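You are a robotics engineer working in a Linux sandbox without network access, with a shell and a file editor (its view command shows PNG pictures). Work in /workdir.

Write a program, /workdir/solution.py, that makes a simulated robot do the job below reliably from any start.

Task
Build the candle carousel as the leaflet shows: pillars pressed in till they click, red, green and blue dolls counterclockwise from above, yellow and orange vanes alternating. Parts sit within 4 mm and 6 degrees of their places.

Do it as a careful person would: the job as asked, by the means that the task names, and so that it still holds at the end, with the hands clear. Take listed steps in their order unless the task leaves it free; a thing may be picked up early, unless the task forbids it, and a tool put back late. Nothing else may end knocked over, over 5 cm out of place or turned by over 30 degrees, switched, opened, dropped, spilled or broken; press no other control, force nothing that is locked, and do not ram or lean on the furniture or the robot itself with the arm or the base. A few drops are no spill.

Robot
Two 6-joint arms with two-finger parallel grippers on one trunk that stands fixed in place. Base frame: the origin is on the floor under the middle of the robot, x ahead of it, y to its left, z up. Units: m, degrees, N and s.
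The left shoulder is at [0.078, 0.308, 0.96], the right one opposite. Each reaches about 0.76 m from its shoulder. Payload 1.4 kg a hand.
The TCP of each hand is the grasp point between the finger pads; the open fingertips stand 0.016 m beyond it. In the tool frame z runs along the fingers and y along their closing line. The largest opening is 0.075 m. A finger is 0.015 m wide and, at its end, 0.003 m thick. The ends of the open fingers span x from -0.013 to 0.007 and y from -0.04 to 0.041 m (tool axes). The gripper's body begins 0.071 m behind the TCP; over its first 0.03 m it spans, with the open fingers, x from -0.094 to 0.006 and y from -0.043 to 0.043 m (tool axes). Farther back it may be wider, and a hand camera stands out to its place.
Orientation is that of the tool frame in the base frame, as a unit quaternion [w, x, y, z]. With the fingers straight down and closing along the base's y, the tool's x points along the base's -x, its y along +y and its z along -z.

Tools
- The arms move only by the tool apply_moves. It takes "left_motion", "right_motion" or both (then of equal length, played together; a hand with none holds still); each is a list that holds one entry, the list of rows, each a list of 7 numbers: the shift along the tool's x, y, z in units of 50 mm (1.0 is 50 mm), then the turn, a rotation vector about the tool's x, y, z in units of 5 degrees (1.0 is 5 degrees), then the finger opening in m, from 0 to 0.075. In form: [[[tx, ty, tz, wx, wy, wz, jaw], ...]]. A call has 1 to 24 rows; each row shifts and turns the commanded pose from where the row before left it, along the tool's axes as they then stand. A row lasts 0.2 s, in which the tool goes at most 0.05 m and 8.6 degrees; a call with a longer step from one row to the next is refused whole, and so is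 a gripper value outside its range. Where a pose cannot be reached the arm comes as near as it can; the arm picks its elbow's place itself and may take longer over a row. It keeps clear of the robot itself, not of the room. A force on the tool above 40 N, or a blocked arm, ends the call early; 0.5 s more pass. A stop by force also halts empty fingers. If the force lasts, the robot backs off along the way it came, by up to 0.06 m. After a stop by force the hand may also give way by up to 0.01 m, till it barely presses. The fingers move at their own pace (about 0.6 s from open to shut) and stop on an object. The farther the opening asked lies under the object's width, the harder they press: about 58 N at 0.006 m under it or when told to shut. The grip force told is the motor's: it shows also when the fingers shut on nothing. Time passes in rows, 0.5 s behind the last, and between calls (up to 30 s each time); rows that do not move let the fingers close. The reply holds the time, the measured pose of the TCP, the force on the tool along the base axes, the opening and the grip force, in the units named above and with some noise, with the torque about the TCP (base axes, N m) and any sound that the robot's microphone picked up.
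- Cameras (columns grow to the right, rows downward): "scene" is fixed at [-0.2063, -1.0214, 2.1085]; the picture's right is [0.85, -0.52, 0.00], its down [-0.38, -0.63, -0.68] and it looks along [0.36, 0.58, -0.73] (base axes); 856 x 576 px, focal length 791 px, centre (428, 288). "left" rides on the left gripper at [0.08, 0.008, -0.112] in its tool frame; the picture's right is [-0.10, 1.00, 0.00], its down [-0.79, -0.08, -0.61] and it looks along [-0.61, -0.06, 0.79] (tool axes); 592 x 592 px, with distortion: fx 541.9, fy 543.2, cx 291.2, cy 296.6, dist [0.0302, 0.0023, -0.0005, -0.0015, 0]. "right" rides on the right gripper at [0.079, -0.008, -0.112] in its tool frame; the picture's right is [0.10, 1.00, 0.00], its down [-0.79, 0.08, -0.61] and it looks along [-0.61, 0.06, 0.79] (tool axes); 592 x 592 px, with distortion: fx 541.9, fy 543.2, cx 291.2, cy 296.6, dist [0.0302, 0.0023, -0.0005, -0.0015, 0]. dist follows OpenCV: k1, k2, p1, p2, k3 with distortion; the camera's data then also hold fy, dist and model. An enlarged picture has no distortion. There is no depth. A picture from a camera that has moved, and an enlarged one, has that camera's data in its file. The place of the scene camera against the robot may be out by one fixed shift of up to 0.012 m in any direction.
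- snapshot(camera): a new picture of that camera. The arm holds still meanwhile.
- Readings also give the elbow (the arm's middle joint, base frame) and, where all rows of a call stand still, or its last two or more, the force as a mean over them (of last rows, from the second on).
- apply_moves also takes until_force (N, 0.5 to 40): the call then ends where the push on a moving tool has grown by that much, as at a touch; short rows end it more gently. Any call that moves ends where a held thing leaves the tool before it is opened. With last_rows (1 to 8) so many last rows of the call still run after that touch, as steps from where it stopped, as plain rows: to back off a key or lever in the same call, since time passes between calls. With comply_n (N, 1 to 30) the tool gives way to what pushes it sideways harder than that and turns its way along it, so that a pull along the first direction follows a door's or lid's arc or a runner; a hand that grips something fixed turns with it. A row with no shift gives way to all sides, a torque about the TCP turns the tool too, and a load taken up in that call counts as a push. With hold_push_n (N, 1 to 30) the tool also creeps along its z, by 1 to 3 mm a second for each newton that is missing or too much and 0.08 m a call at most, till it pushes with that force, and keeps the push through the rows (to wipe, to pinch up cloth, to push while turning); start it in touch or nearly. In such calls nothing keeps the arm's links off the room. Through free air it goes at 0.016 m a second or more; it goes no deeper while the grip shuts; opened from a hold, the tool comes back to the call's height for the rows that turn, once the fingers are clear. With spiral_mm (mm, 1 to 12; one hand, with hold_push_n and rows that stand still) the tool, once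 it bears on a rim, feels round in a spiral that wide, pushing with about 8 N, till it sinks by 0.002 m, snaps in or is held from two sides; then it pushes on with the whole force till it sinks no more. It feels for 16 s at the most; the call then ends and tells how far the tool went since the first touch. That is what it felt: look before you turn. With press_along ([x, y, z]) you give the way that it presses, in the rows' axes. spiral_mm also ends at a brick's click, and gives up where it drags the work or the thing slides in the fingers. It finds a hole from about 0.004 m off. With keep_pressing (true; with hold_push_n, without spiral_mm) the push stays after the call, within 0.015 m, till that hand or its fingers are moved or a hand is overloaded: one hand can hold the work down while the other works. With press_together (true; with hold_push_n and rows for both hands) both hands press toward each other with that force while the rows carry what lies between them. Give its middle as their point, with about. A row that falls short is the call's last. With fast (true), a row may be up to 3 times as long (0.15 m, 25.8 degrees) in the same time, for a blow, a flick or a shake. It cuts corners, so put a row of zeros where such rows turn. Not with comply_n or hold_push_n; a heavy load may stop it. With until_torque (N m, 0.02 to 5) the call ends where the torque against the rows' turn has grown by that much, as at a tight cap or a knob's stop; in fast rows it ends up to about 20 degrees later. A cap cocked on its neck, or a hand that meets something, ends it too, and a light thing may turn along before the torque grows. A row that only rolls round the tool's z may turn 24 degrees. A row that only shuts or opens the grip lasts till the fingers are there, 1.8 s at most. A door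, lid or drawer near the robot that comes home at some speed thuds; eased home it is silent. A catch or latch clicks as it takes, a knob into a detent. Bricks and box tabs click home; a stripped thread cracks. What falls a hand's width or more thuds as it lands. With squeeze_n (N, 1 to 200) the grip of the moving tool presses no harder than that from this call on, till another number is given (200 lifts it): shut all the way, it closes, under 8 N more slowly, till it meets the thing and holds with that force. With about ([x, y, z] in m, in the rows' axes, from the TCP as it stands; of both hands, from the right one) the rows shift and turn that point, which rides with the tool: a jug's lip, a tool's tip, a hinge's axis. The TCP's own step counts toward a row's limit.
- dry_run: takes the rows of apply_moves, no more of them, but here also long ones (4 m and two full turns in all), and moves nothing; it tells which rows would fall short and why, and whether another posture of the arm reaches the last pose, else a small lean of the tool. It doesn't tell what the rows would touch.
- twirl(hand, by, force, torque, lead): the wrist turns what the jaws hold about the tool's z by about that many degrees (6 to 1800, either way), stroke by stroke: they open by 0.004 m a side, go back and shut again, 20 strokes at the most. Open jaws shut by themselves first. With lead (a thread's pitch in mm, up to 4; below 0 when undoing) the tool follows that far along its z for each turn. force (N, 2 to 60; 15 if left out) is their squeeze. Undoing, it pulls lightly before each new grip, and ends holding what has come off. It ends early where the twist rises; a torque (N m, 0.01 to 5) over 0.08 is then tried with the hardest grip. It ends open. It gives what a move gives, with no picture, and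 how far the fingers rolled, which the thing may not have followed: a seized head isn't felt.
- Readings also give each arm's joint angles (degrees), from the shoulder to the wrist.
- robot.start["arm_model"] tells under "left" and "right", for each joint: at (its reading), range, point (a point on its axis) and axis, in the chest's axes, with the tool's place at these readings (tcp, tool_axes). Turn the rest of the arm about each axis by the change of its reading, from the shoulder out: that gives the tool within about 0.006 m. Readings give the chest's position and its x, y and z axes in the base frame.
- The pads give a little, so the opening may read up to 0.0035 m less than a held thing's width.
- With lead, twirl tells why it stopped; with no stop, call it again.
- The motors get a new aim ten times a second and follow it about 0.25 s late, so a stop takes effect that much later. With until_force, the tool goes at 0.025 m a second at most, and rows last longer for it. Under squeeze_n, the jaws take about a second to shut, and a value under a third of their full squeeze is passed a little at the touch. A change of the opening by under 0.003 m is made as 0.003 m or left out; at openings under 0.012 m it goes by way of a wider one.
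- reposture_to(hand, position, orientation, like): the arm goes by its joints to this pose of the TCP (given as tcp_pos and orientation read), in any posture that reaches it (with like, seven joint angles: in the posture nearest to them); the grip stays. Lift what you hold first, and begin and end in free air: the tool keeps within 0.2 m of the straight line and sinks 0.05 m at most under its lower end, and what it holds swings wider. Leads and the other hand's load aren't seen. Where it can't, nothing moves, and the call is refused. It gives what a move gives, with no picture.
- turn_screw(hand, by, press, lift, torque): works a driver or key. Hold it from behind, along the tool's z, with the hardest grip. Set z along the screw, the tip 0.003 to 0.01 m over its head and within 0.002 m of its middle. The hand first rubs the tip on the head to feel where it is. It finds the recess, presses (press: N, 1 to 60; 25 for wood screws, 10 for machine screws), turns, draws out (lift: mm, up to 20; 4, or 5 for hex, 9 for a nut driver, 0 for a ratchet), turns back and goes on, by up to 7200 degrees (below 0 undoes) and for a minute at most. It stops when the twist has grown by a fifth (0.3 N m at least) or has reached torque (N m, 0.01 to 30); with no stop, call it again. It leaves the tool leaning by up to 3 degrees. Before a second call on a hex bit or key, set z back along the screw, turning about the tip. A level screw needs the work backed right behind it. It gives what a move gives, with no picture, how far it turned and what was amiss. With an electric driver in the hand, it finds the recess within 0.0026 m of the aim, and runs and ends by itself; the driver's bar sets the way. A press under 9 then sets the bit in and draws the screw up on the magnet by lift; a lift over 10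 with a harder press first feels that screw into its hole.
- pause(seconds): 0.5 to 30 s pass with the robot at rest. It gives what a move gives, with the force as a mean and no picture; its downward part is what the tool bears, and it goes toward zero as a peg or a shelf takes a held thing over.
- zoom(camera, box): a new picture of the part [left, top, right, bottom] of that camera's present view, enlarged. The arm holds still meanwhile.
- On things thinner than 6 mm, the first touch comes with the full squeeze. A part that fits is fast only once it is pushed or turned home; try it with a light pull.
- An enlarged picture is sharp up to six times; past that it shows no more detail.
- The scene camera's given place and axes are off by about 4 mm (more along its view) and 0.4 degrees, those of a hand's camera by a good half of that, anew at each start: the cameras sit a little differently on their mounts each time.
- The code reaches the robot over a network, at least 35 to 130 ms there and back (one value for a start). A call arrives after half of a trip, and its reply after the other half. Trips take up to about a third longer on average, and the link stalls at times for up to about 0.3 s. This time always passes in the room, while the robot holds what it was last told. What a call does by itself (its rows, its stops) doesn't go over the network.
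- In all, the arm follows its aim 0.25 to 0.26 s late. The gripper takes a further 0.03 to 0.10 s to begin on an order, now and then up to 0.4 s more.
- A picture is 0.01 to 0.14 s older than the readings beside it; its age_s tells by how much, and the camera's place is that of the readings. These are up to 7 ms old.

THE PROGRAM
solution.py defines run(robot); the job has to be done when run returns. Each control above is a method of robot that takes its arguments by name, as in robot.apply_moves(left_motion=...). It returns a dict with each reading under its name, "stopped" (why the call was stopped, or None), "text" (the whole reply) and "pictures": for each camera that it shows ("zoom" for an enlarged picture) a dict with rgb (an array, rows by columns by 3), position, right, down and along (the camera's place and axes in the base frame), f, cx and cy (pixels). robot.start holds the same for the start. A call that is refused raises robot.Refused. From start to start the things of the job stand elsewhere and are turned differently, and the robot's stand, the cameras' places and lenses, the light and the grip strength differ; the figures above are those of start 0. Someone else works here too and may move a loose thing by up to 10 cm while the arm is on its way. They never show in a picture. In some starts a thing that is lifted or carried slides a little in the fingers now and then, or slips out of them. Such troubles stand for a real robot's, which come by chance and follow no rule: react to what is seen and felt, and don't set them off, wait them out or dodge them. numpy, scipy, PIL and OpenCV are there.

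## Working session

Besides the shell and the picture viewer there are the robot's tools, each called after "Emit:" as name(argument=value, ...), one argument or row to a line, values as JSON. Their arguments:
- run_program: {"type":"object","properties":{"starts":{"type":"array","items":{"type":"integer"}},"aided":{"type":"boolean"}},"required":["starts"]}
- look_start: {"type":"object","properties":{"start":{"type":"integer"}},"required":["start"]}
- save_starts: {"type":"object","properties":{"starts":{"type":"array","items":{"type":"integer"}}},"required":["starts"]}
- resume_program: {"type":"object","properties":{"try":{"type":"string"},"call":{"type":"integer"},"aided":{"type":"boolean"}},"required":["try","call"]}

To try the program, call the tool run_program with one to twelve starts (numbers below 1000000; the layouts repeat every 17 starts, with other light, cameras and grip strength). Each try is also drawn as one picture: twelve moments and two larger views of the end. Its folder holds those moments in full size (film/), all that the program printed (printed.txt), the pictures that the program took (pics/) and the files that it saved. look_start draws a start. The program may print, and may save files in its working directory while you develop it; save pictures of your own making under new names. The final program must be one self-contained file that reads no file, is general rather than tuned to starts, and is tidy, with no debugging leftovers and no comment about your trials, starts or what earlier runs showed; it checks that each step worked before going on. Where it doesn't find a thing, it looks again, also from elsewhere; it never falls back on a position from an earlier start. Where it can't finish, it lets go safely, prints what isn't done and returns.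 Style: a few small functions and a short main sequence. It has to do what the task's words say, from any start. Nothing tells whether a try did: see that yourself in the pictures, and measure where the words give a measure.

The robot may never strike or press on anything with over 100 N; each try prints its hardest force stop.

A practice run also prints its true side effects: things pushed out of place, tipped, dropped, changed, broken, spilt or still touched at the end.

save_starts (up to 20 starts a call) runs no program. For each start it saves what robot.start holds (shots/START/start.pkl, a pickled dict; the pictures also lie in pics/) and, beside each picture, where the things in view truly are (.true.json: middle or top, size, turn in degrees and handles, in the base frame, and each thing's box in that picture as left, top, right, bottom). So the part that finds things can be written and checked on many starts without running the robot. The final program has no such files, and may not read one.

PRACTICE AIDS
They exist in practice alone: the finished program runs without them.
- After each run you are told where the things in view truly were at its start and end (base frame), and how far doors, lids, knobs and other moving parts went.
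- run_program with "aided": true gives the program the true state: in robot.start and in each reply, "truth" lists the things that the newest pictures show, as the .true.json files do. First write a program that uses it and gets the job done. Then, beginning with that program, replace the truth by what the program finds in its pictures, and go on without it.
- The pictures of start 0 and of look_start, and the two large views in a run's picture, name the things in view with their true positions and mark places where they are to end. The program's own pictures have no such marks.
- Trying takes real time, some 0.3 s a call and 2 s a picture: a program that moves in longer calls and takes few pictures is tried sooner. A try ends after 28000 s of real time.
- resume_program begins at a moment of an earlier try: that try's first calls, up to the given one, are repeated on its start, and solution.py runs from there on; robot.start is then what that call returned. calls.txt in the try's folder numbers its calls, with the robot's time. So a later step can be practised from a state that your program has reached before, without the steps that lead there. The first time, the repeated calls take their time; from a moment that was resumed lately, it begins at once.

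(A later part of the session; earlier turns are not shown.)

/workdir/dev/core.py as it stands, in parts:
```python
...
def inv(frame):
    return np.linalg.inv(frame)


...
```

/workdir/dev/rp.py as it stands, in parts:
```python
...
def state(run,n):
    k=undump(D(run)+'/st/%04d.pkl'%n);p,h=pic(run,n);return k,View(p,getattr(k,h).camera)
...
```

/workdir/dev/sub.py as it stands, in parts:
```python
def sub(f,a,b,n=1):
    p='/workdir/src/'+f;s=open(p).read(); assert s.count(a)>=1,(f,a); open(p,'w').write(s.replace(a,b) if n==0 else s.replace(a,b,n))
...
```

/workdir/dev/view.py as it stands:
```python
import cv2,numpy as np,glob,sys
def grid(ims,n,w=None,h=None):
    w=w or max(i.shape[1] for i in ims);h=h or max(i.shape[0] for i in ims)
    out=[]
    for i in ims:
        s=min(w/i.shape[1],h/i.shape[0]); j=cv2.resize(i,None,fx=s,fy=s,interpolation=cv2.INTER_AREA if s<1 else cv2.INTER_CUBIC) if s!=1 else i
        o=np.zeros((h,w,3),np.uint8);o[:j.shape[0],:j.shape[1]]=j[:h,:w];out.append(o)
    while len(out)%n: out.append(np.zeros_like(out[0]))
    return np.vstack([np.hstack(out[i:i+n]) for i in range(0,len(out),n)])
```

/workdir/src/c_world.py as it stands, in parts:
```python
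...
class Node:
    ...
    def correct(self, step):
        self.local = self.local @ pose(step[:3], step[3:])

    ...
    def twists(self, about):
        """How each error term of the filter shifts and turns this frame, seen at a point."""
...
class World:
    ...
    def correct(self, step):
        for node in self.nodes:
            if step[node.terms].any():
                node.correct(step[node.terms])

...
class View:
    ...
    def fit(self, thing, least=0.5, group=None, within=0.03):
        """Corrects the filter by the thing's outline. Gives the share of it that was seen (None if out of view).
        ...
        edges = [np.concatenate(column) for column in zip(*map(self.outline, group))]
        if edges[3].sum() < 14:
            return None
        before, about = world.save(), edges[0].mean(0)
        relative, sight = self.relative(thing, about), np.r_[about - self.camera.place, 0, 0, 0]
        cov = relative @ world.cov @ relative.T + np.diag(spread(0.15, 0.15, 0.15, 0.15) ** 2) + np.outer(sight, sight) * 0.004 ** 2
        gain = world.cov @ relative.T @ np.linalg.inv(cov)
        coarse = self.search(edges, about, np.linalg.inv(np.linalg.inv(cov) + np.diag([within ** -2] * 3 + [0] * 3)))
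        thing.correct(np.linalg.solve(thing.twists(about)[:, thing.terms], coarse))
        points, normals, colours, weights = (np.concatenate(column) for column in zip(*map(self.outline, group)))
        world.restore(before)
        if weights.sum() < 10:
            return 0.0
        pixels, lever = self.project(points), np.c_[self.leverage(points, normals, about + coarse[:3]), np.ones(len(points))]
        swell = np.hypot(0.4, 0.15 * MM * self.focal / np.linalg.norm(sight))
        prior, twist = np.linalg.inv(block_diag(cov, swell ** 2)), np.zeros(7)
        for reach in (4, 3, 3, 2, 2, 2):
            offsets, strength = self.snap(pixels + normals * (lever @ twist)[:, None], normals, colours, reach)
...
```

```bash
cd /workdir; cat src/e_kit.py src/f_plan.py; cat dev/rp.py dev/brief.py dev/ov.py dev/t13.py
```

```text
# ---------------------------------------------------------------- finding the parts

HAND = "finger", "palm", "camera"


class Loose(Thing):
    """A thing that stands on the table, and the patch of colour by which it is picked out."""

    def __init__(self, world, name, shape, patch, yaws=(0,), period=None, slip=8, ahead=0):
        super().__init__(world, name, shape)
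        self.patch, self.yaws, self.period, self.slip, self.ahead = patch, yaws, period, slip, ahead
        self.drift = spread(1, yaw=0.5 * bool(period or len(yaws) > 1))


class Kit:
    """The robot's arms and all the parts."""

    def __init__(self, robot):
        world = self.world = World()
        self.arms = self.left, self.right = Arm(world, robot, "left"), Arm(world, robot, "right")
        self.left.other, self.right.other = self.right, self.left
        turns = np.array([0, -20, 20, -40, 40, -60, 60, -80, 80])
        self.base = Loose(world, "base", BASE, ("wood", 20, 100, 0.55), [-90], 180, 25)
        self.holder = Loose(world, "holder", HOLDER, ("white", 34, 55, 0.55), turns - 90, slip=12)
        self.rack = Loose(world, "rack", RACK, ("vane", 35, 100, 0.18), turns[:5], slip=40, ahead=50)
        self.bridge = Loose(world, "bridge", BRIDGE, ("green", 15, 40, 0.3), turns - 90, slip=35)
        self.hub = Loose(world, "hub", HUB, ("wood", 16, 39, 0.55), period=60)
        self.dolls = [Loose(world, colour + " doll", doll_shape(colour), (colour, 26, 18, 0.35)) for colour in ("red", "green", "blue")]
        self.lights = [Loose(world, "tea light", LIGHT, ("white", 15, 18, 0.55), slip=4) for _ in range(4)]
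        self.turntable = Thing(world, "turntable", TURNTABLE, self.holder, spot(0, 0, HOLDER_TOP), spread(0.3, 0.4, 0.4))
        self.pillars = [Thing(world, "pillar", PILLAR, self.holder, spot(x, 0, HOLDER_TOP), spread(0.4, 0.4, 0.7)) for x in (150, 95)]
        self.vanes = [Thing(world, "vane", vane_shape("vane"), self.rack, spot(0, y, RACK_TOP) @ pose(turn=[0, DEG, 0]),
                            spread(0.4, 0.4, 1, 1)) for y in range(125, -126, -50)]
        self.tints = np.zeros(6)

    def missing(self):
        return [thing for thing in self.world.things if thing.parent is None and not thing.found]


def candidates(view, thing):
    """Places in a picture that have the thing's colour and that no other known thing accounts for."""
    places, eye = view.blobs(*thing.patch), view.camera.place
    ground = eye + (places - eye) * (TABLE + 2 * MM - eye[2]) / (places[:, 2:] - eye[2])
    others = [other for other in view.world.things if other.found and not other.hangs_on(thing)]
    return places[~view.hidden(ground, view.project(ground), others)]


def guesses(view, thing, near):
    """Frames at which to look for a loose thing, each with how far it may lie from there."""
    places = [place for place in candidates(view, thing)
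              if near is None or np.linalg.norm((place - near)[:2]) < 0.13 + thing.ahead * MM]
    known = thing.place.any()
    yaws = [yaw_of(thing.frame)] if known and len(thing.family()) > 1 else np.radians(thing.yaws)
    frames = [(pose([*place[:2], TABLE], UP * yaw) @ spot(-thing.ahead, 0, 0), thing.slip * MM) for yaw in yaws for place in places[:3]]
    return frames + [(pose([*thing.place[:2], TABLE], UP * yaw_of(thing.frame)), 0.04)] * int(known and thing.slip > 10)


def seek(view, thing, near=None):
    """Looks for a loose thing anywhere in a picture, or within a hand's width of a place."""
    world, family = view.world, thing.family()
    before, known, best = world.save(), thing.found, (0.52 if thing.place.any() and len(family) > 1 else 0.62, None)
    for member in family:
        member.found = True
    for frame, slip in guesses(view, thing, near):
        world.restore(before)
        thing.hang(None, frame, spread(100, 0.1, 0.05, 5 * (len(thing.yaws) > 1 or len(family) > 1)))
        if view.shows(family) < 0.5 or (view.fit(thing, 0.35, family, slip) or 0) < 0.35:
            continue
        if thing.period and len(family) == 1:
            view.spin(thing, thing.period / 2)
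        thing.loosen(3 * thing.drift)
        share = view.fit(thing, 0.35, family) or 0
        if share > best[0] and view.shows(family) > 0.65:
            best = share, world.save()
        if best[0] > 0.7:
            break
    world.restore(best[1] or before)
    for member in family:
        member.found = known or best[1] is not None
    return best[1] is not None


def track(view, wanted=(), others=None):
    """Fits the wanted things, and before them the others that the picture shows well. Gives the share seen of each."""
    things = [thing for thing in others or view.world.things if thing.found and thing.name not in HAND and thing not in wanted]
    sizes = {thing: view.outline(thing)[3].sum() for thing in things}
    things = [thing for thing in sorted(things, key=sizes.get, reverse=True)
              if sizes[thing] > 100 or (sizes[thing] > 20 and view.shows([thing]) > 0.6)]
    for thing in wanted:
        if thing.spun and view.fit(thing, 0.35):
            view.spin(thing, thing.spun)
            thing.loosen(2 * thing.drift + spread(0, yaw=1))
            thing.spun = 0
    return {thing: view.fit(thing, 0.5 if thing in wanted else 0.55) or 0 for thing in things + list(wanted)}


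def lookout(arm, x, y):
    """A tool pose high over this place, looking outward from the shoulder and as steeply down as the arm allows."""
    shoulder = arm.chain.points[0]
    frames = np.array([tool_pose([x, y, 1.01], np.arctan2(y - shoulder[1], x - shoulder[0]), tilt * DEG) for tilt in range(4, 50, 2)])
    return frames[arm.posture(frames)[1].argmax()]


def survey(kit):
    """Looks over the table from above until every part is found."""
    for places in (((0.38, 0.12), (0.43, 0.32), (0.27, 0.36)), ((0.42, 0.2), (0.4, 0.48), (0.25, 0.22))):
        for arm in kit.arms:
            for x, y in places * (not arm.held):
                travel(arm, lookout(arm, x, arm.sign * y))
                view = arm.view()
                view.fit(arm.fingers[0], 0.65, arm.fingers)
                track(view)
                for thing in kit.missing():
                    seek(view, thing)
                kit.tints += [view.tint(vane) if vane.found else 0 for vane in kit.vanes]
        if not kit.missing() and (np.abs(kit.tints) > 20).sum() >= 5:
            return
    raise Failed("not found: " + ", ".join(thing.name for thing in kit.missing()))


# ---------------------------------------------------------------- choosing grasps

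ROUND = [spot(0, 0, 0, yaw) for yaw in range(0, 360, 12)]
TILTS = np.arange(8, 53, 4) * DEG
BACK = spot(0, 0, -45)


class Grip:
    """How a kind of part is held: the fingertips' height over its origin, its width there, how much wider the jaws
    open, how deep it goes into its seat (all in mm), the squeeze (N), and the places and headings for the hand."""

    def __init__(self, tips, width, play, depth, squeeze, sites=ROUND):
        self.tips, self.width, self.opening, self.depth = tips * MM, width * MM, (width + play) * MM, depth * MM
        self.squeeze, self.sites = squeeze, sites
        upright = [tool_pose(UP * (tips + 6.1 * np.sin(tilt) + 6 * np.cos(tilt)) * MM, 0, tilt) @ spot(0, 0, -10) for tilt in TILTS]
        self.holds = np.array(sites)[:, None] @ np.array(upright)  # the tool's poses in the part's frame, by site and tilt


POCKET_WALLS = [spot(0, 0, 0, yaw) @ spot(0, side * 113.8, 0) for yaw in range(45, 360, 90) for side in (-1, 1)]
GRIPS = {"base": Grip(15.2, 8.2, 16, 0, 200, POCKET_WALLS), "turntable": Grip(108, 9.2, 24, 14, 40),
         "doll": Grip(9, 26, 18, 5, 20), "pillar": Grip(78, 17, 20, 13, 200), "tea light": Grip(7, 38, 14, 5, 30),
         "bridge": Grip(3, 26, 22, 43, 40, [spot(0, 0, 0), spot(0, 0, 0, 180)]),
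         "hub": Grip(21, 17.7, 22, 15.4, 30), "vane": Grip(7.5, 12.9, 6, 15, 25, [spot(3, 0, 0)])}
BRIDGE_HOOK = Grip(4, 0, 60, 0, 0, [spot(0, side * 31, 0, side * 90) for side in (-1, 1)])


def grip_of(part):
    return next(grip for name, grip in GRIPS.items() if part.name.endswith(name))


def ease(arm, part, frame, grip, holds, least=1.5 * MM):
    """How good each hold is for taking or leaving a part that stands at this frame: the room round the hand in mm,
    less a toll on awkward postures. Below 0 it is of no use."""
    tools = frame @ holds
    flat = tools.reshape(-1, 4, 4)
    postures, reached = arm.posture(np.array([flat, shifted(flat, UP * (grip.depth + 0.008)), flat @ BACK]))
    points = obstacles(arm, [part] + arm.other.parts)
    points = points[points[:, 2] > frame[2, 3] + grip.tips - 0.5 * MM]
    shapes = [shape for shape in hand_shapes(arm, grip.opening) if shape[0] is not part.shape]
    room = np.where(reached.all(0), 0.012, -1.0)
    for station in postures:
        left = room > least
        room[left] = np.minimum(room[left], clearance(arm, station[left], points, shapes, 0.012, 0))
    _, _, elbow, _, side, roll = np.degrees(postures[0]).T
    toll = ((side - 90) / 50) ** 2 + (roll / 80) ** 2 + (np.maximum(70 - elbow, 0) / 30) ** 2 + (lean_of(flat) / DEG / 60 - 3) ** 2
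    return np.where(room > least, (room - least + MM) / MM / (1 + toll / 3), -1).reshape(tools.shape[:-2])


def best_of(scores):
    """The index of the best score; None if all are of no use."""
    return np.unravel_index(scores.argmax(), scores.shape) if scores.max() > 0 else None


def choose_grasp(kit, parts, seat):
    """The arm, part and hold that serve best both for taking one of these parts and for leaving it in the seat."""
    grip, scores = grip_of(parts[0]), []
    for arm in kit.arms:
        leaving = ease(arm, parts[0], seat.frame, grip, seat.turns[:, None] @ grip.holds[0]).max(0)
        taking = np.array([ease(arm, part, part.frame, grip, grip.holds) for part in parts])
        scores.append(np.minimum(taking, leaving) + 0.2 * np.maximum(taking, leaving) * ((taking > 0) & (leaving > 0)))
    choice = best_of(np.array(scores))
    log('  plan', choice, np.max(scores))
    return choice and (kit.arms[choice[0]], parts[choice[1]], grip.holds[choice[2:]])


def way_of(thing, shift, turn):
    """A thing's frames as it is shifted and turned."""
    count = int(2 + abs(turn) / (15 * DEG) + np.linalg.norm(shift) / 0.03)
    return [shifted(thing.frame, shift * share) @ pose(turn=UP * turn * share) for share in np.linspace(0, 1, count)]


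def choose_stroke(kit, thing, grip, way):
    """The free arm and the hold that bring a thing far along a way, and that much of the way. A hold that travels far
    itself is best: it leads the thing, and need not twist it."""
    start, local, sites = thing.frame, thing.local, np.array(grip.sites)
    scores, best = np.array([np.full(grip.holds.shape[:2], -1 if arm.held else np.inf) for arm in kit.arms]), (0, None)
    for done, frame in enumerate(way):
        thing.local = local @ inv(start) @ frame
        for arm, score in zip(kit.arms, scores):
            if score.max() > 0:
                score[score > 0] = np.minimum(score[score > 0], ease(arm, thing, frame, grip, grip.holds[score > 0]))
        travelled = np.linalg.norm(((frame - start) @ sites)[:, :3, 3], axis=1) + done * 0.005
        worth = np.sign(scores) * np.sqrt(np.abs(scores)) * travelled[:, None]
        if worth.max() > best[0]:
            side, *choice = best_of(worth)
            best = worth.max(), (kit.arms[side], grip.holds[tuple(choice)], way[1:done + 1])
            log('  stroke', done, len(way) - 1, side, choice, scores[(side, *choice)])
    thing.local = local
    if not best[1]:
        raise Failed("the %s cannot be moved on" % thing.name)
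    return best[1]


def roomiest(kit, thing, frames, wanted):
    """Of these frames for a thing on the table, the one with the most room round it; else the nearest to the wanted."""
    others = cKDTree(obstacles(kit.left, thing.family() + kit.right.parts))
    return max(frames, key=lambda frame: min(others.query(carry(frame, thing.shape.points))[0].min(), 0.022)
               - 0.2 * np.linalg.norm(frame[:3, 3] - wanted[:3, 3]) - 0.02 * abs(yaw_of(inv(wanted) @ frame)))
from harness import *
import harness
from view import grid
harness.log=core.log=lambda *a,**k:None
def D(run): return glob.glob('/workdir/runs/'+run)[0]
@functools.cache
def recs(run):
    o=[]
    with open(D(run)+'/rec.pkl','rb') as f:
        while True:
            try: o.append(pickle.load(f))
            except EOFError: return o
def pic(run,n):
    N=[r[0] for r in recs(run) if r[1] in('snapshot','zoom')];f=sorted(glob.glob(D(run)+'/pics/*.png'),key=lambda f:int(f.split('/')[-1].split('_')[0]))[N.index(n)-len(N)][:-4];p=json.load(open(f+'.json'));p['rgb']=cv2.imread(f+'.png')[...,::-1];return p,[r[2]['camera'] for r in recs(run) if r[0]==n][0]
def start(run): return pickle.load(open(D(run)+'/start.pkl','rb'))
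def state(run,n):
    k=undump(D(run)+'/st/%04d.pkl'%n);p,h=pic(run,n);return k,View(p,getattr(k,h).camera)
def replay(run):
    class R: start=globals()['start'](run)
    kit=Kit(R);yield kit
    for n,name,k,r in recs(run):
        if name=='apply_moves': (kit.left if 'left_motion' in k else kit.right).read(r)
        elif name=='snapshot':
            a=getattr(kit,k['camera']);p,_=pic(run,n);a.moved_to(a.chain.inverse(a.camera_pose(p)@inv(a.mount),a.q)[0]);v=View(p,a.camera);v.fits=[];v.n=n;v.arm=a;yield v
def alltruth(run):
    T={}
    for n,name,k,r in recs(run):
        for t in r.get('truth',[]): T[(t['name'],tuple(t['centre']))]=t
    return list(T.values())
def errs(kit,T):
    o=[]
    for t in kit.world.things:
        if t.found and t.name not in('finger','palm','camera','holder','rack'):
            nm=t.name.replace(' doll',' c');C=[x for x in T if nm in x['name']]
            p=t.place if nm!='vane' else carry(t.frame,np.array([.0395,0,0]))
            if C:
                x=min(C,key=lambda x:np.linalg.norm((x['centre']-p)[:2]));e=(p-x['centre'])[:2]*1e3
                o.append('%s %.0f,%.0f'%(t.name[:4],*e)+('/%.0f'%wrap(yaw_of(t.frame)/DEG-x['yaw'],{'hub':60}.get(nm,180)) if nm in('base','hub','bridge') else ''))
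    return ' '.join(o)
"""brief.py run [from call] : one line per step"""
import sys,glob,re
for d in sorted(glob.glob('/workdir/runs/'+sys.argv[1]+'*')):
    print('==',d.split('/')[-1]);o=[];h=0;t0=None
    for l in open(d+'/log.txt'):
        m=re.match(r'\s*(\d+)\s+([\d.]+)\s+(.*)',l)
        if not m: last=l.rstrip()[:160];last and last[0]!=' ' and print(last);continue
        n,t,x=int(m[1]),float(m[2]),re.sub(r'\s+',' ',m[3]).replace('[ ','[').replace(' ]',']')
        if len(sys.argv)>2 and n<int(sys.argv[2]): continue
        w=x.split(' ')[0]
        if t0 is None: t0=t
        if w=='hover': h+=1
        elif w=='dipped': o.append('h%d'%h);h=0
        elif w=='seen': o.append(x[5:].split(']')[0]+']')
        elif w=='pick': o.append(x[5]+' '+x.split(' ',2)[2])
        elif w in('wriggle','steer'): o.append(w.upper()[:3])
        elif w=='left': o.append('togo '+re.sub(r'(\.\d)\d+',r'\1',x[11:]))
        elif w=='pressed': o.append('p'+x[8:10]+x[11])
        elif w in('sits','SOUND','STOPPED','GAVE','RESUMED','gap','TROUBLE','Traceback','NOTE'): o.append(('@%d '%n if w in('TROUBLE','SOUND','STOPPED') else '')+x[:100])
        elif w=='CHECKPOINT': print(' ck%s@%d %.0fs:'%(x.split()[1],n,t-t0),' '.join(o));o=[];t0=t
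    if o: print(' end@%d:'%n,' '.join(o))
# ov.py run [calls...] -> /tmp/v/a.png
from view import *
d=glob.glob('../runs/'+sys.argv[1])[0];F=sorted(glob.glob(d+'/ov/*.jpg'))
if len(sys.argv)>2:
    w=set()
    for a in sys.argv[2].split(','):
        a=a.split('-');w|=set(range(int(a[0]),int(a[-1])+1))
    F=[f for f in F if int(f[-8:-4]) in w]
n=int(sys.argv[3]) if len(sys.argv)>3 else 4
s=int(sys.argv[4]) if len(sys.argv)>4 else 1600//n
cv2.imwrite('/tmp/v/a.png',grid([cv2.imread(f) for f in F],n,s,s))
from rp import *
k=undump(D('020_start0')+'/end.pkl');a=k.right;part=a.held
seat=Seat(k.base, spot(0, 0, 0, 135) @ spot(LIGHT_SPAN, 0, BASE_TOP - 5));grip=grip_of(part)
holds=seat.turns@inv(part.local);sc=ease(a,part,seat.frame,grip,holds,-2*MM);c=best_of(sc)
fr=shifted(seat.frame@holds[c],UP*(grip.depth+.02));g,r=a.chain.inverse(fr)
pts=obstacles(a);sh=hand_shapes(a)
for i in range(6):
    t=time.time();r=route(a,a.true,g,pts,sh);print(r and len(r),'%.1f'%(time.time()-t),r and clearance(a,np.array(r),pts,sh).min()*1e3)
print(np.degrees(r)[::3])
```

```bash
cd /workdir/runs/021_start13; grep -v " J " log.txt | sed -n 1,70p | cut -c1-200
```

```text
   2    5.0 survey
   2    5.0  travel left
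   4    8.3  travel left
   4    8.3     fits finger:0.61 base:0.85 base:0.85 holder:0.13 holder:0.14 holder:0.11 hub:0.33 reddol:0.83 reddol:0.82 greend:0.85 greend:0.86 tealig:0.73 tealig:0.75 tealig:0.39 tealig:0.40 tealig
   6   11.9  travel left
   6   11.9     fits finger:0.62 base:0.86 reddol:0.75 bridge:0.19 bridge:0.18 bridge:0.09 bridge:0.15 bridge:0.92 bridge:0.92 hub:0.65 hub:0.93 greend:0.73 greend:0.73 bluedo:0.74 bluedo:0.74 tealig:
   8   15.3  travel right
   8   15.3     fits finger:0.60 hub:0.86 greend:0.66 holder:0.71 holder:0.72 rack:0.25 rack:0.10 rack:0.14 rack:0.09 rack:0.10
  10   20.2  travel right
  10   20.2     fits finger:0.43 base:0.81 tealig:0.78 tealig:0.75 tealig:0.74 tealig:0.76 tealig:0.77
  12   23.6  travel right
  12   23.6     fits finger:0.41 tealig:0.67 tealig:0.78 tealig:0.80 tealig:0.77
  14   26.7 NOTE tints [  41. -154. -113. -111.  111.  105.]
  14   26.7   fits finger:0.43 tealig:0.81 tealig:0.75 tealig:0.66 rack:0.66 rack:0.67 rack:0.14 rack:0.67 rack:0.68 rack:0.15 rack:0.15
  15   28.9 CHECKPOINT 1 real 48 cpu 5 pics 6
  15   28.9 steer base
  15   28.9    left to go [-41.8  -7.6   0. ] -89.35872432477042
  15   28.9    stroke 1 8 0 [np.int64(4), np.int64(2)] 11.082749134294216
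  15   28.9    stroke 2 8 1 [np.int64(6), np.int64(8)] 9.70109278918681
  15   28.9    stroke 3 8 1 [np.int64(6), np.int64(8)] 9.70109278918681
  15   28.9    stroke 4 8 1 [np.int64(6), np.int64(7)] 9.555998968741232
  15   28.9    stroke 5 8 1 [np.int64(6), np.int64(6)] 9.095343164024142
  15   28.9    stroke 6 8 1 [np.int64(6), np.int64(6)] 8.440503294884268
  15   28.9    stroke 7 8 1 [np.int64(6), np.int64(6)] 7.66044584687139
  15   28.9    stroke 8 8 1 [np.int64(6), np.int64(5)] 7.251761706135012
  15   28.9  reach right base
  15   28.9   travel left
  16   33.6   travel right
  18   37.9     fits bridge:0.92 base:0.81
  20   41.0      miss [  2.7  -3.  -27.7] [0.3 0.6 0.3] z 23.2
  20   41.0     fits bridge:0.81 base:0.82
  22   43.4      miss [ -0.6  -1.1 -13.3] [ 0.1 -0.  -0. ] z 12.1
  22   43.4     fits base:0.80
  24   45.9      miss [ 1.4 -1.3 -3.5] [-0.1  0.5  0.3] z 2.5
  24   45.9     fits base:0.81
  26   49.4      miss [-0.4 -1.3 -2.5] [-0.1 -0.   0.2] z 2.4
  26   49.4     fits base:0.80
  28   52.9      miss [-1.6 -1.5 -2. ] [ 0.1 -0.3 -0.1] z 2.5
  28   52.9     fits base:0.80
  30   56.6      miss [-2.  -0.  -1.6] [-0.1 -0.3  0.2] z 2.3
  30   56.6  grab right base
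  30   56.6     fits base:0.81
  31   58.5      gap 0.0
  32   60.2   FAILED the fingers missed the base
  32   60.2  FAILED the fingers missed the base
  32   60.2 TROUBLE the fingers missed the base
  32   60.2 recover
  34   63.2  travel right
  36   69.7 steer base
  36   69.7    left to go [-41.   -7.4   0. ] -89.1901253429017
  36   69.7    stroke 1 8 0 [np.int64(4), np.int64(2)] 11.081048351909297
  36   69.7    stroke 2 8 1 [np.int64(6), np.int64(7)] 9.734614103408854
  36   69.7    stroke 3 8 1 [np.int64(6), np.int64(7)] 9.734614103408854
  36   69.7    stroke 4 8 1 [np.int64(6), np.int64(7)] 9.550268527323206
  36   69.7    stroke 5 8 1 [np.int64(6), np.int64(6)] 9.185032524125553
  36   69.7    stroke 6 8 1 [np.int64(6), np.int64(6)] 8.436553230198717
  36   69.7    stroke 7 8 1 [np.int64(6), np.int64(5)] 7.754478458986379
  36   69.7    stroke 8 8 1 [np.int64(6), np.int64(5)] 7.251494512949839
  36   69.7  reach right base
  36   69.7   travel right
  38   74.2     fits bridge:0.87 base:0.83
  40   77.1      miss [ -0.8  -0.4 -24. ] [ 0.1 -0.1 -0.1] z 21.6
  40   77.1     fits bridge:0.85 base:0.82
  42   79.2      miss [  0.5  -0.3 -10. ] [ 0.2  0.2 -0.1] z 8.6
  42   79.2     fits base:0.81
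  44   81.6      miss [-2.4 -1.6 -1.3] [ 0.1 -0.   0.2] z 2.3
  44   81.6     fits base:0.80
  46   85.1      miss [-1.5 -0.3 -1.9] [ 0.  -0.1 -0.1] z 2.4
  46   85.1     fits base:0.82
  48   88.6      miss [-0.6  0.  -2.3] [ 0.  -0.4 -0. ] z 2.3
```

```bash
cd /workdir/dev; ls ../runs/021_start13/ov | head -40 | tr '\n' ' '; grep -v " J " ../runs/020_start13/log.txt | sed -n 18,45p | cut -c1-200
```

```text
0004.jpg 0006.jpg 0008.jpg 0010.jpg 0012.jpg 0014.jpg 0018.jpg 0020.jpg 0022.jpg 0024.jpg 0026.jpg 0028.jpg 0030.jpg 0038.jpg 0040.jpg 0042.jpg 0044.jpg 0046.jpg 0048.jpg 0050.jpg 0058.jpg 0060.jpg 0062.jpg 0064.jpg 0066.jpg 0068.jpg 0070.jpg 0078.jpg 0080.jpg 0082.jpg 0084.jpg 0086.jpg 0088.jpg 0090.jpg 0098.jpg 0100.jpg 0102.jpg 0104.jpg 0106.jpg 0108.jpg   15   28.3    stroke 1 8 0 [np.int64(4), np.int64(2)] 11.086415788713456
  15   28.3    stroke 2 8 1 [np.int64(6), np.int64(8)] 9.675172499470309
  15   28.3    stroke 3 8 1 [np.int64(6), np.int64(8)] 9.675172499470309
  15   28.3    stroke 4 8 1 [np.int64(6), np.int64(7)] 9.571072792834743
  15   28.3    stroke 5 8 1 [np.int64(6), np.int64(6)] 8.919367436876005
  15   28.3    stroke 6 8 1 [np.int64(6), np.int64(6)] 8.453090154712573
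  15   28.3    stroke 7 8 1 [np.int64(6), np.int64(6)] 7.669410180027135
  15   28.3    stroke 8 8 1 [np.int64(6), np.int64(5)] 7.256734620772658
  15   28.3  reach right base
  15   28.3   travel left
  16   32.8   travel right
  18   37.1     fits bridge:0.92 base:0.83
  20   40.5      miss [  0.2  -3.  -26.8] [0.1 0.5 0.3] z 23.5
  20   40.5     fits base:0.82
  22   42.7      miss [ -1.2  -1.1 -14.6] [-0.1  0.1  0.2] z 13.5
  22   42.7     fits base:0.81
  24   45.2      miss [-3.1 -3.   0.2] [ 0.2 -0.7  0. ] z 1.3
  24   45.2     fits base:0.79
  26   48.9      miss [ 2.8 -0.7 -2. ] [-0.1  0.1 -0.1] z 0.4
  26   48.9     fits base:0.81
  28   52.4      miss [ 3.7  0.2 -2.4] [-0.4  1.   0.1] z 0.4
  28   52.4     fits base:0.81
  30   56.0      miss [ 1.6 -0.4 -1.3] [-0.2  0.1  0.1] z 0.4
  30   56.0  grab right base
  30   56.0     fits base:0.82
  31   57.9      gap 8.5
  31   57.9  drag right base
  34   68.3  let_go right
```

```bash
cd /workdir/dev; python3 ov.py 021_start13 24,30,44,50 2 800; cp /tmp/v/a.png /tmp/v/b.png; python3 ov.py 020_start13 24,30 2 800; grep " J " ../runs/021_start13/log.txt | sed -n 8,22p | cut -c1-160
```

```text
  13   26.7         J [ 19  39 -58  -2 -10 -29] [-1 -1  1 -1  1  0] None
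  16   33.6          J [ 33 -50  26  10   0  45] [ 1 -1  1 -1 -1 -1] None
  17   37.9          J [ 29 -50 -52  -7  13   6] [ 1  1 -1 -1 -1 -1] None
  19   41.0         J [-24  -4   2  56  41   7] [ 1  1 -1  0  0  0] None
  21   43.4         J [ -2 -14  -7  14  -2  -2] [ 1  1 -1 -1  0  0] None
  23   45.9         J [-23 -21 -25 106   2   5] [ 1  1 -1  1  0  0] None
  25   49.4         J [-17 -36  17  14 -20   5] [ 1  1 -1  1  0  0] None
  27   52.9         J [-18 -20  -1  -4   4 -13] [ 1  1 -1  1  0  1] None
  29   56.6         J [  0 -16 -18   5 -18  25] [ 0  1 -1  1  0  0] None
  35   67.9         J [ 39 -88 108 -40   4  23] [-1 -1  1  1 -1 -1] None
  37   74.2          J [ -1  22   9 -30  -2  11] [ 1  1 -1 -1  1  1] None
  39   77.1         J [  4  46 -52  -6   1  -3] [ 0  1 -1  0  0  0] None
  41   79.2         J [  6  39 -41  11  32  -2] [ 0  1 -1  1  0  0] None
  43   81.6         J [  -6   73 -200  121  -20    7] [ 0  1 -1  1  0  0] None
  45   85.1         J [ -9  -6 -28  24  10 -12] [ 0  1 -1  1  0  1] None
```

View /tmp/v/b.png

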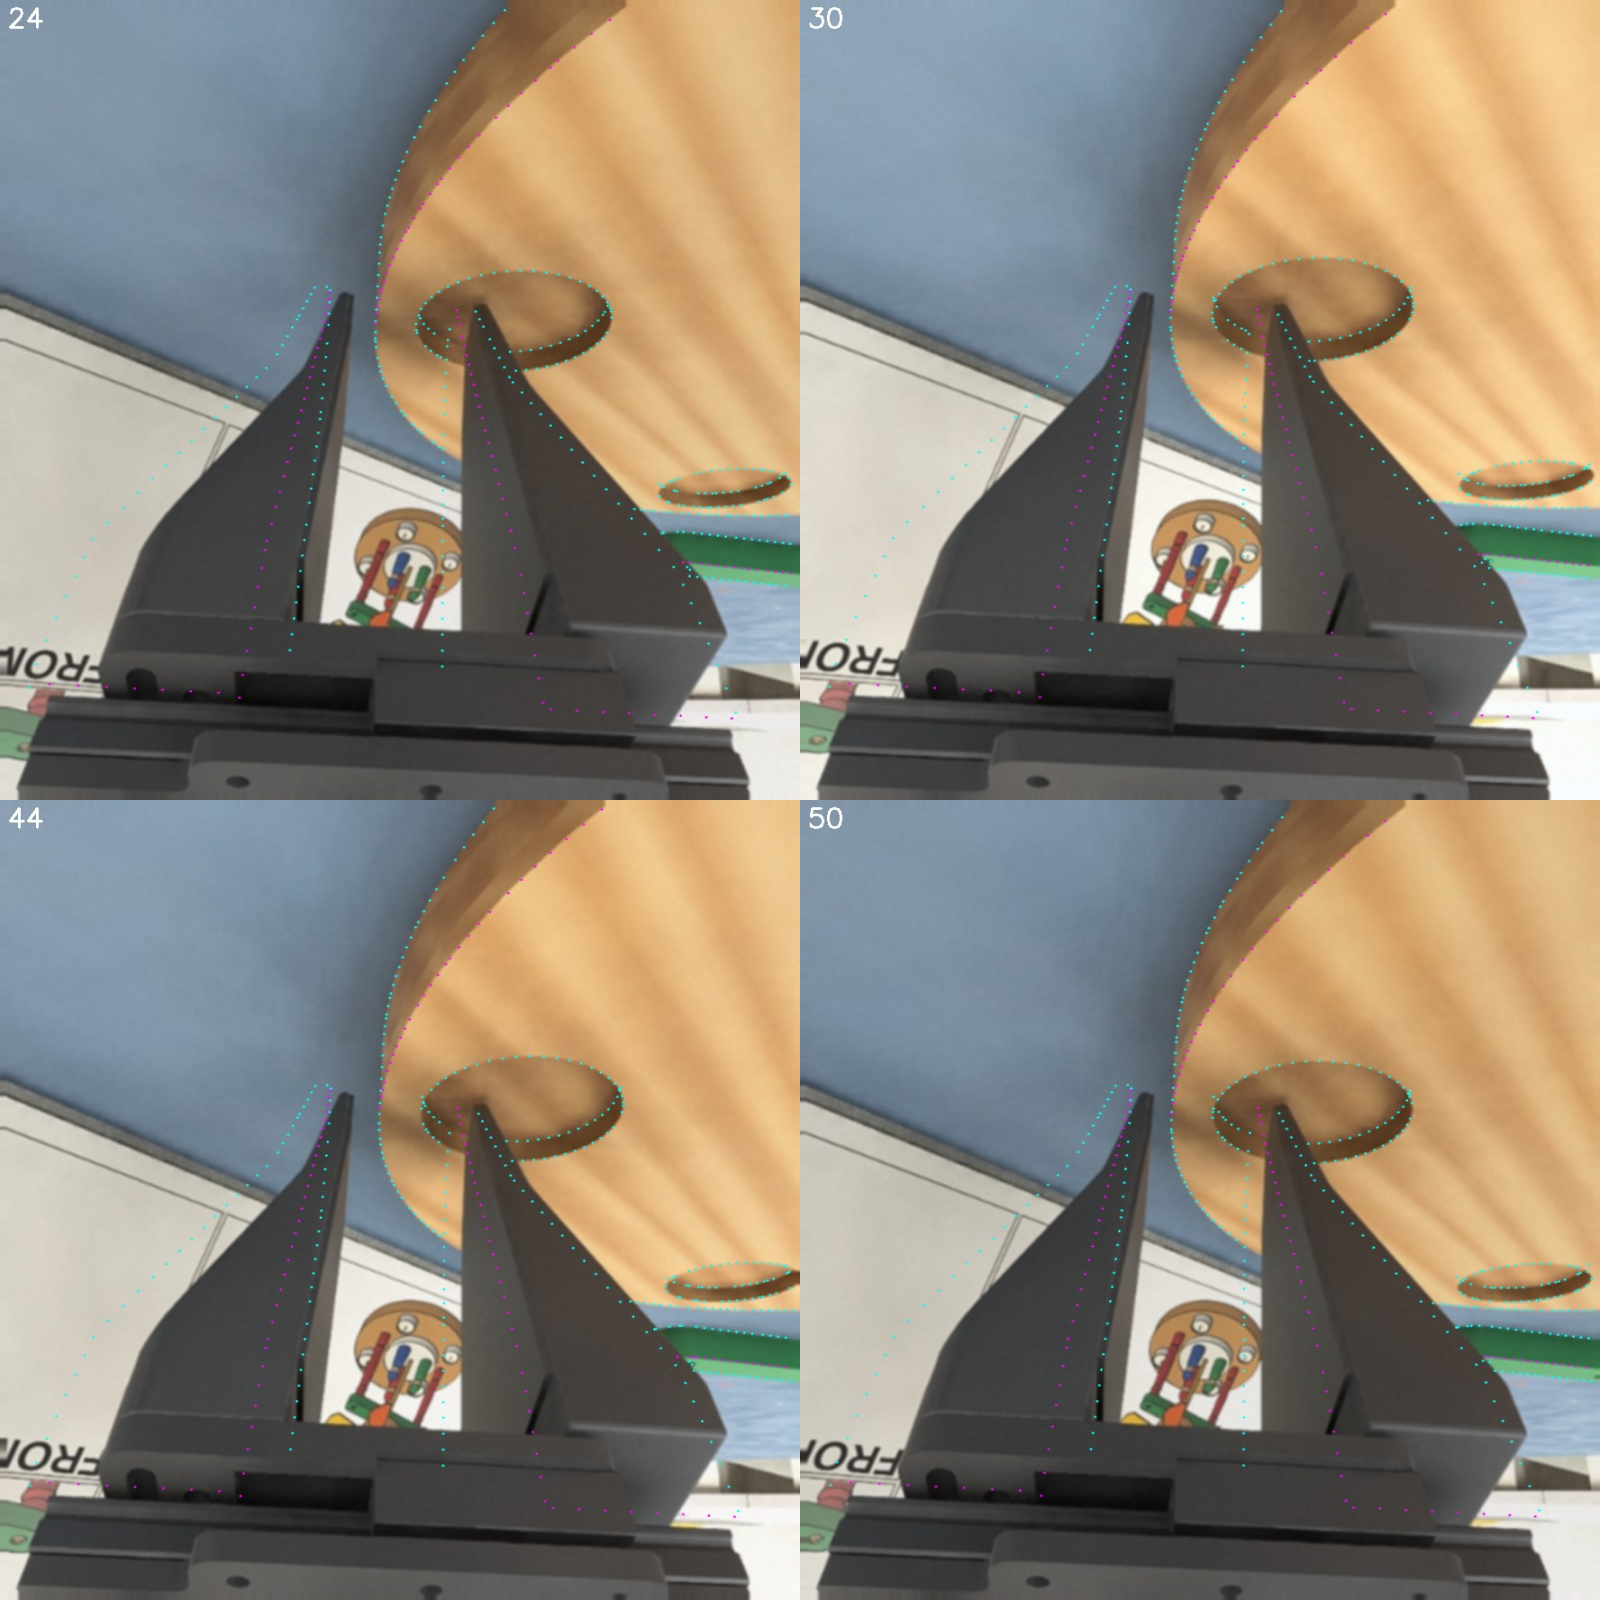

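View /tmp/v/a.png

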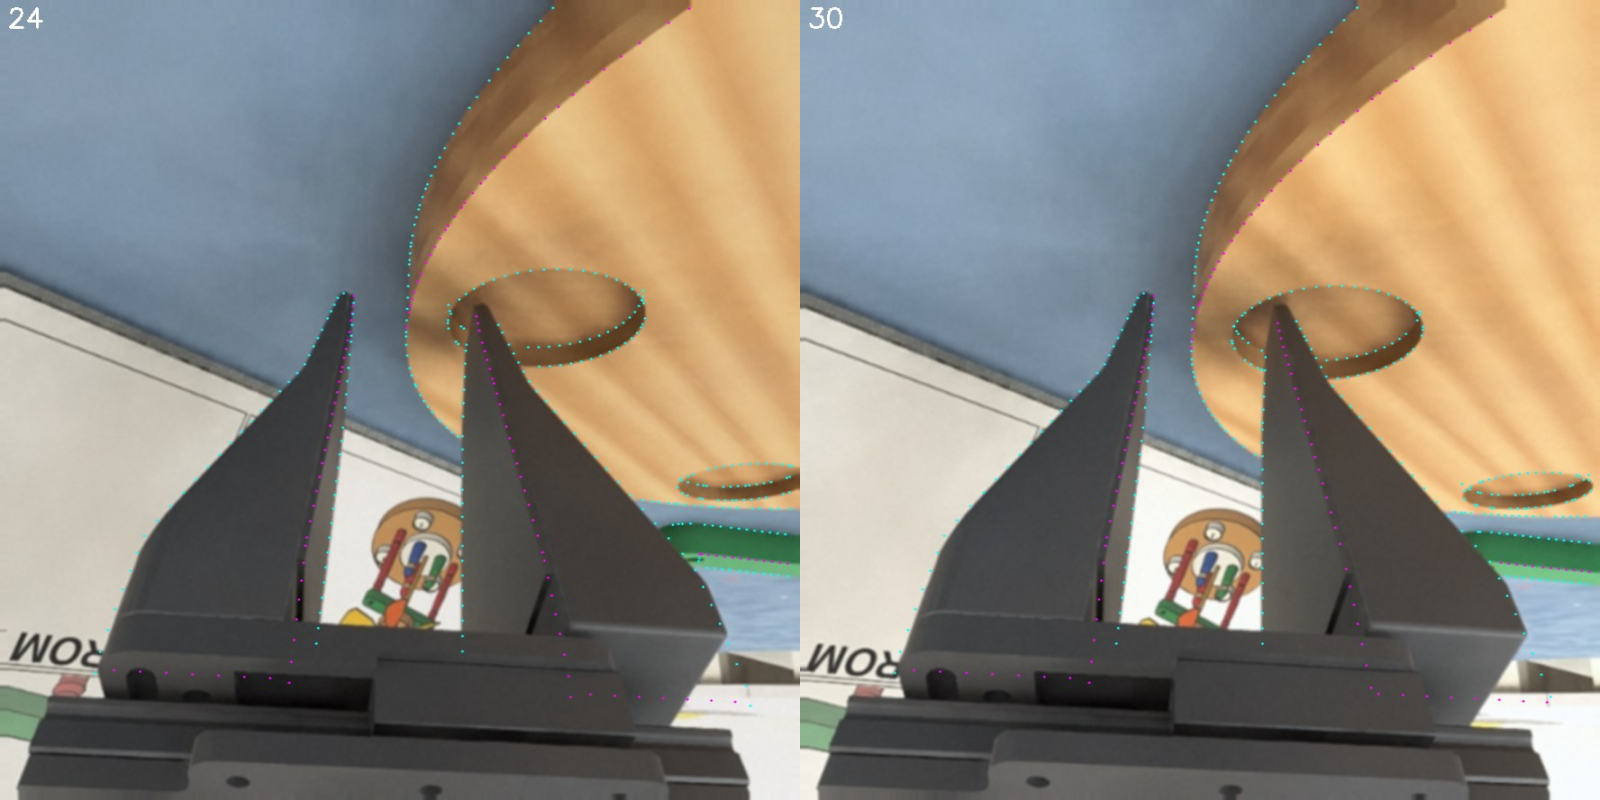

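```bash
cd /workdir/runs; for d in 019* 020* 021*; do echo $d $(grep -o "finger:[0-9.]*" $d/log.txt | head -12 | cut -d: -f2 | tr '\n' ' '); done; cd ../dev; python3 ov.py 021_start13 4,6,10,12 2 700; ls ../shots | tr '\n' ' '
```

```text
019_start0 0.78 0.77 0.76 0.77 0.75 0.77 0.75 0.74 0.75 0.66 0.66 0.68
019_start13 0.80 0.79 0.78 0.78 0.76 0.79 0.66 0.66 0.65 0.68 0.65 0.70
019_start16 0.78 0.77 0.78 0.77 0.73 0.79
019_start5 0.77 0.77 0.75 0.79 0.80 0.81
020_start0 0.78 0.78 0.76 0.77 0.75 0.78 0.76 0.74 0.79
020_start1 0.77 0.74 0.74 0.77 0.77 0.77 0.75 0.74 0.76 0.73 0.78 0.77
020_start13 0.80 0.79 0.78 0.78 0.76 0.79
020_start16 0.78 0.78 0.78 0.77 0.73 0.78 0.75 0.73 0.77 0.74 0.77 0.78
021_start13 0.61 0.62 0.60 0.43 0.41 0.43
021_start19 0.53 0.55 0.40 0.69 0.72 0.77 0.44 0.42 0.44 0.74 0.77 0.78
021_start21 0.57 0.57 0.49 0.41 0.40 0.40
021_start23 0.47 0.46 0.42 0.75 0.66 0.79
0 1 10 11 12 13 14 15 16 2 3 4 5 6 7 8 9 
```

View /tmp/v/a.png

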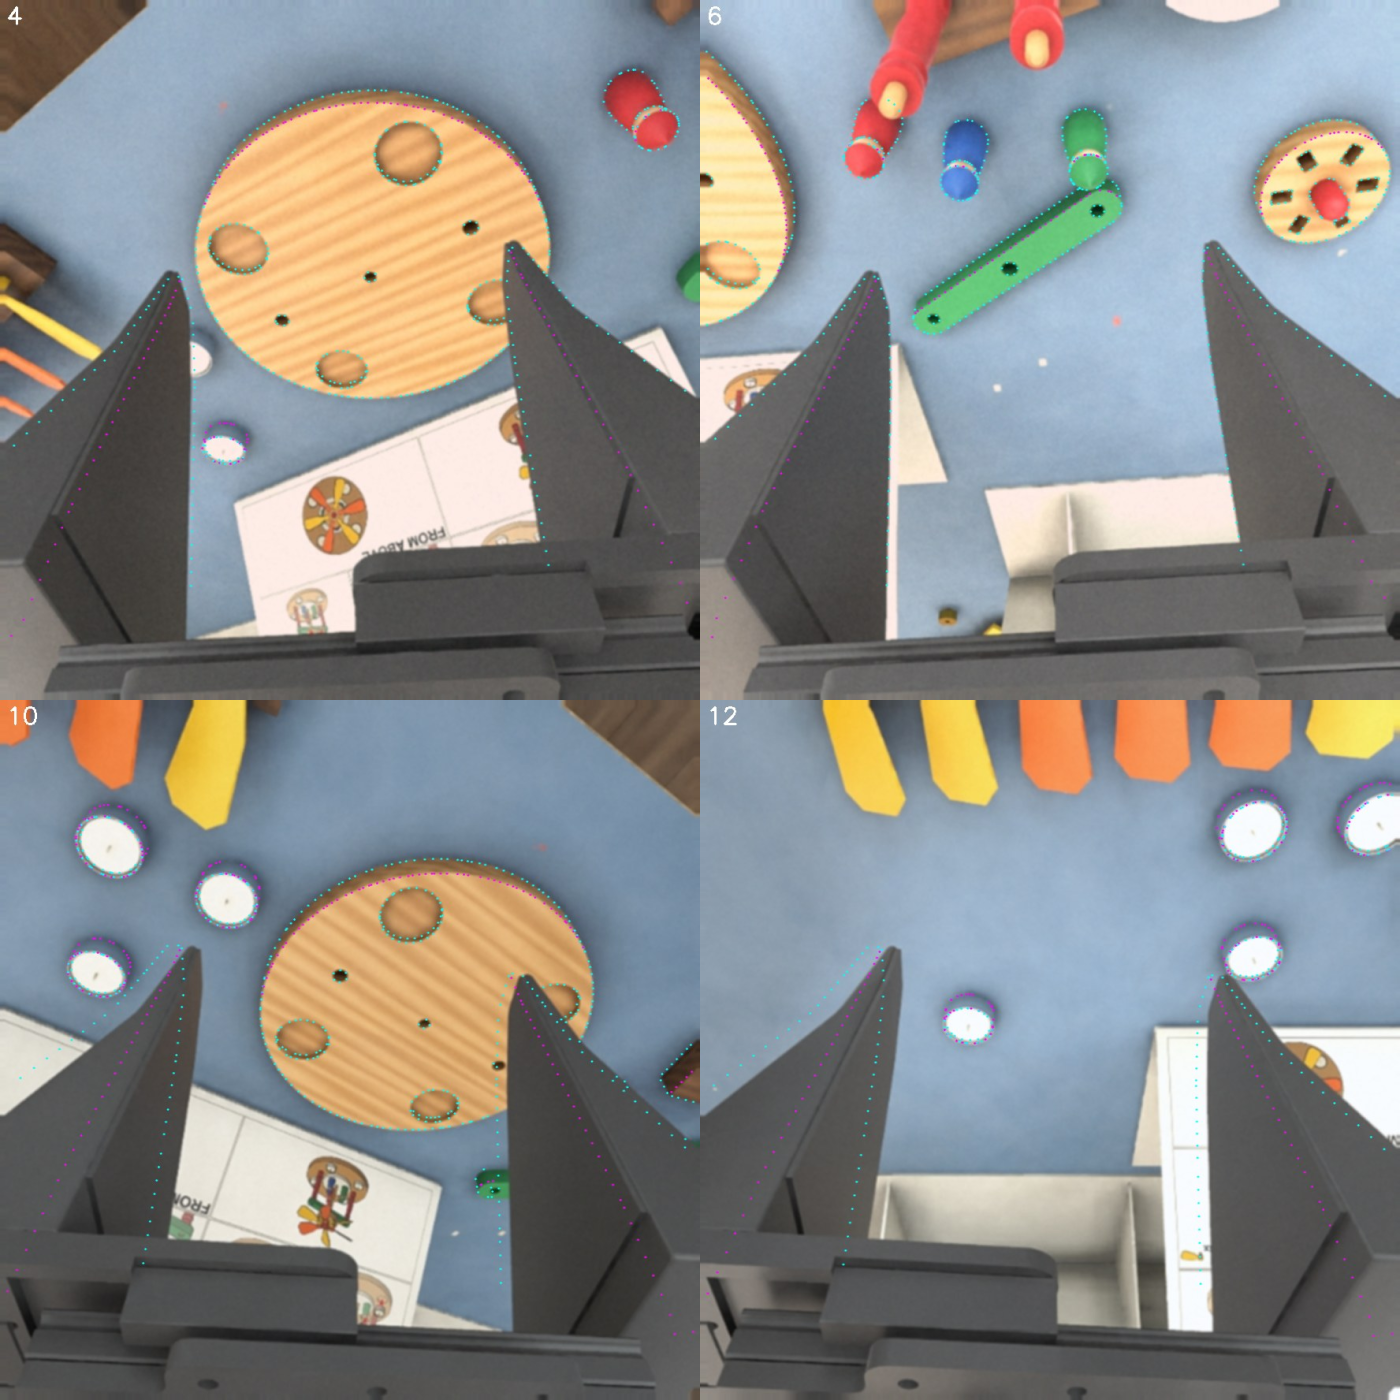

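```bash
cd /workdir/dev; cat > /tmp/e.py <<'E'
from sub import *
sub('c_world.py','''        thing.correct(np.linalg.solve(thing.twists(about)[:, thing.terms], coarse))
''','''        for member in (member for member in group if member.parent not in group):
            member.correct(np.linalg.solve(member.twists(about)[:, member.terms], coarse))
''')
E
cat sub.py; PYTHONPATH=. python3 /tmp/e.py; python3 build.py; cat > t15.py <<'E'
from rp import *
for run in('021_start13','021_start19','021_start21','021_start23'):
    o=[]
    for n in (4,10):
        k,v=state(run,n);a=v.camera.parent
        r=v.fit(a.fingers[0],.65,a.fingers);o.append('%.2f %s'%(r,np.round((inv(a.mount)@a.camera.local)[:3,3]*1e3,1)))
    print(run,o)
E
python3 t15.py; grep -v " J " ../runs/021_start19/log.txt | awk '$1>=280' | cut -c1-220 | head -50
```

```text
def sub(f,a,b,n=1):
    p='/workdir/src/'+f;s=open(p).read(); assert s.count(a)>=1,(f,a); open(p,'w').write(s.replace(a,b) if n==0 else s.replace(a,b,n))
def between(f,a,b,new):
    p='/workdir/src/'+f;s=open(p).read();i=s.index(a);j=s.index(b,i) if b else len(s);open(p,'w').write(s[:i]+new+s[j:])
021_start13 ['0.79 [ 1.   1.2 -0.6]', '0.77 [-3.5  1.3 -3.2]']
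021_start19 ['0.76 [3.1 0.1 5.3]', '0.76 [ 0.2 -1.   0.1]']
021_start21 ['0.79 [1.6 0.8 2.2]', '0.74 [-1.5  0.9  1.7]']
021_start23 ['0.79 [-3.3  0.3 -1.8]', '0.76 [-0.5  0.2  0. ]']
 280  427.6 CHECKPOINT 7 real 946 cpu 61 pics 133
 280  427.6   plan (np.int64(1), np.int64(1), np.int64(0), np.int64(6)) 8.708097217885099
 280  427.6 pick right yellow vane
 280  427.6  reach right yellow vane
 280  427.6   travel left
 282  432.5   travel right
 284  437.0     fits rack:0.72 orange:0.64 orange:0.71 yellow:0.79 tealig:0.62 tealig:0.75 tealig:0.60 yellow:0.73
 286  440.2      miss [  1.3  -0.4 -26. ] [-0.   0.1 -0.3] z 21.9
 286  440.2     fits rack:0.70 yellow:0.77 orange:0.67 orange:0.68 tealig:0.78 tealig:0.62 tealig:0.61 yellow:0.66
 288  442.6      miss [ -1.1  -0.  -12. ] [-0.  -0.  -0.2] z 10.9
 288  442.6     fits rack:0.68 orange:0.65 yellow:0.77 tealig:0.75 tealig:0.60 yellow:0.67
 290  445.2      miss [ 0.4 -0.1  0.3] [-0.1 -0.3  0.1] z -0.5
 290  445.2  grab right yellow vane
 290  445.2     fits rack:0.73 orange:0.62 yellow:0.79 tealig:0.60 tealig:0.80 yellow:0.76
 291  447.4      gap 12.2
 294  451.9 put_in right yellow vane
 294  451.9  travel left
 294  451.9     fits orange:0.72 rack:0.64 yellow:0.84 orange:0.72 tealig:0.35 tealig:0.33 yellow:0.85
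 295  454.8  travel right
 295  454.8   FAILED no free way for the right arm
 295  454.8  FAILED no free way for the right arm
 295  454.8 TROUBLE no free way for the right arm
 295  454.8 recover
 296  456.2  travel right
 297  460.3  survey
 297  460.3   travel left
 299  463.9   travel left
 299  463.9      fits finger:0.73 base:0.77 hub:0.83 bridge:0.68 pillar:0.61 yellow:0.81 pillar:0.76 tealig:0.52 tealig:0.38 reddol:0.78 reddol:0.78 bluedo:0.69 bluedo:0.70
 301  467.2   travel left
 301  467.2      fits finger:0.71 holder:0.93 bluedo:0.72 reddol:0.87
 303  470.0 put_in right yellow vane
 303  470.0  travel left
 303  470.0     fits finger:0.72 holder:0.81 bluedo:0.76 greend:0.80 greend:0.82
 304  474.4  travel right
 304  474.4   FAILED no free way for the right arm
 304  474.4  FAILED no free way for the right arm
 304  474.4 TROUBLE no free way for the right arm
 304  474.4 recover
 305  475.8  travel right
 306  477.4 put_in right yellow vane
 306  477.4  travel right
 306  477.4   FAILED no free way for the right arm
 306  477.4  FAILED no free way for the right arm
 306  477.4 TROUBLE no free way for the right arm
 306  477.4 recover
 307  478.8  travel right
 308  480.4 put_in right yellow vane
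 308  480.4  travel right
 308  480.4   FAILED no free way for the right arm
 308  480.4  FAILED no free way for the right arm
```

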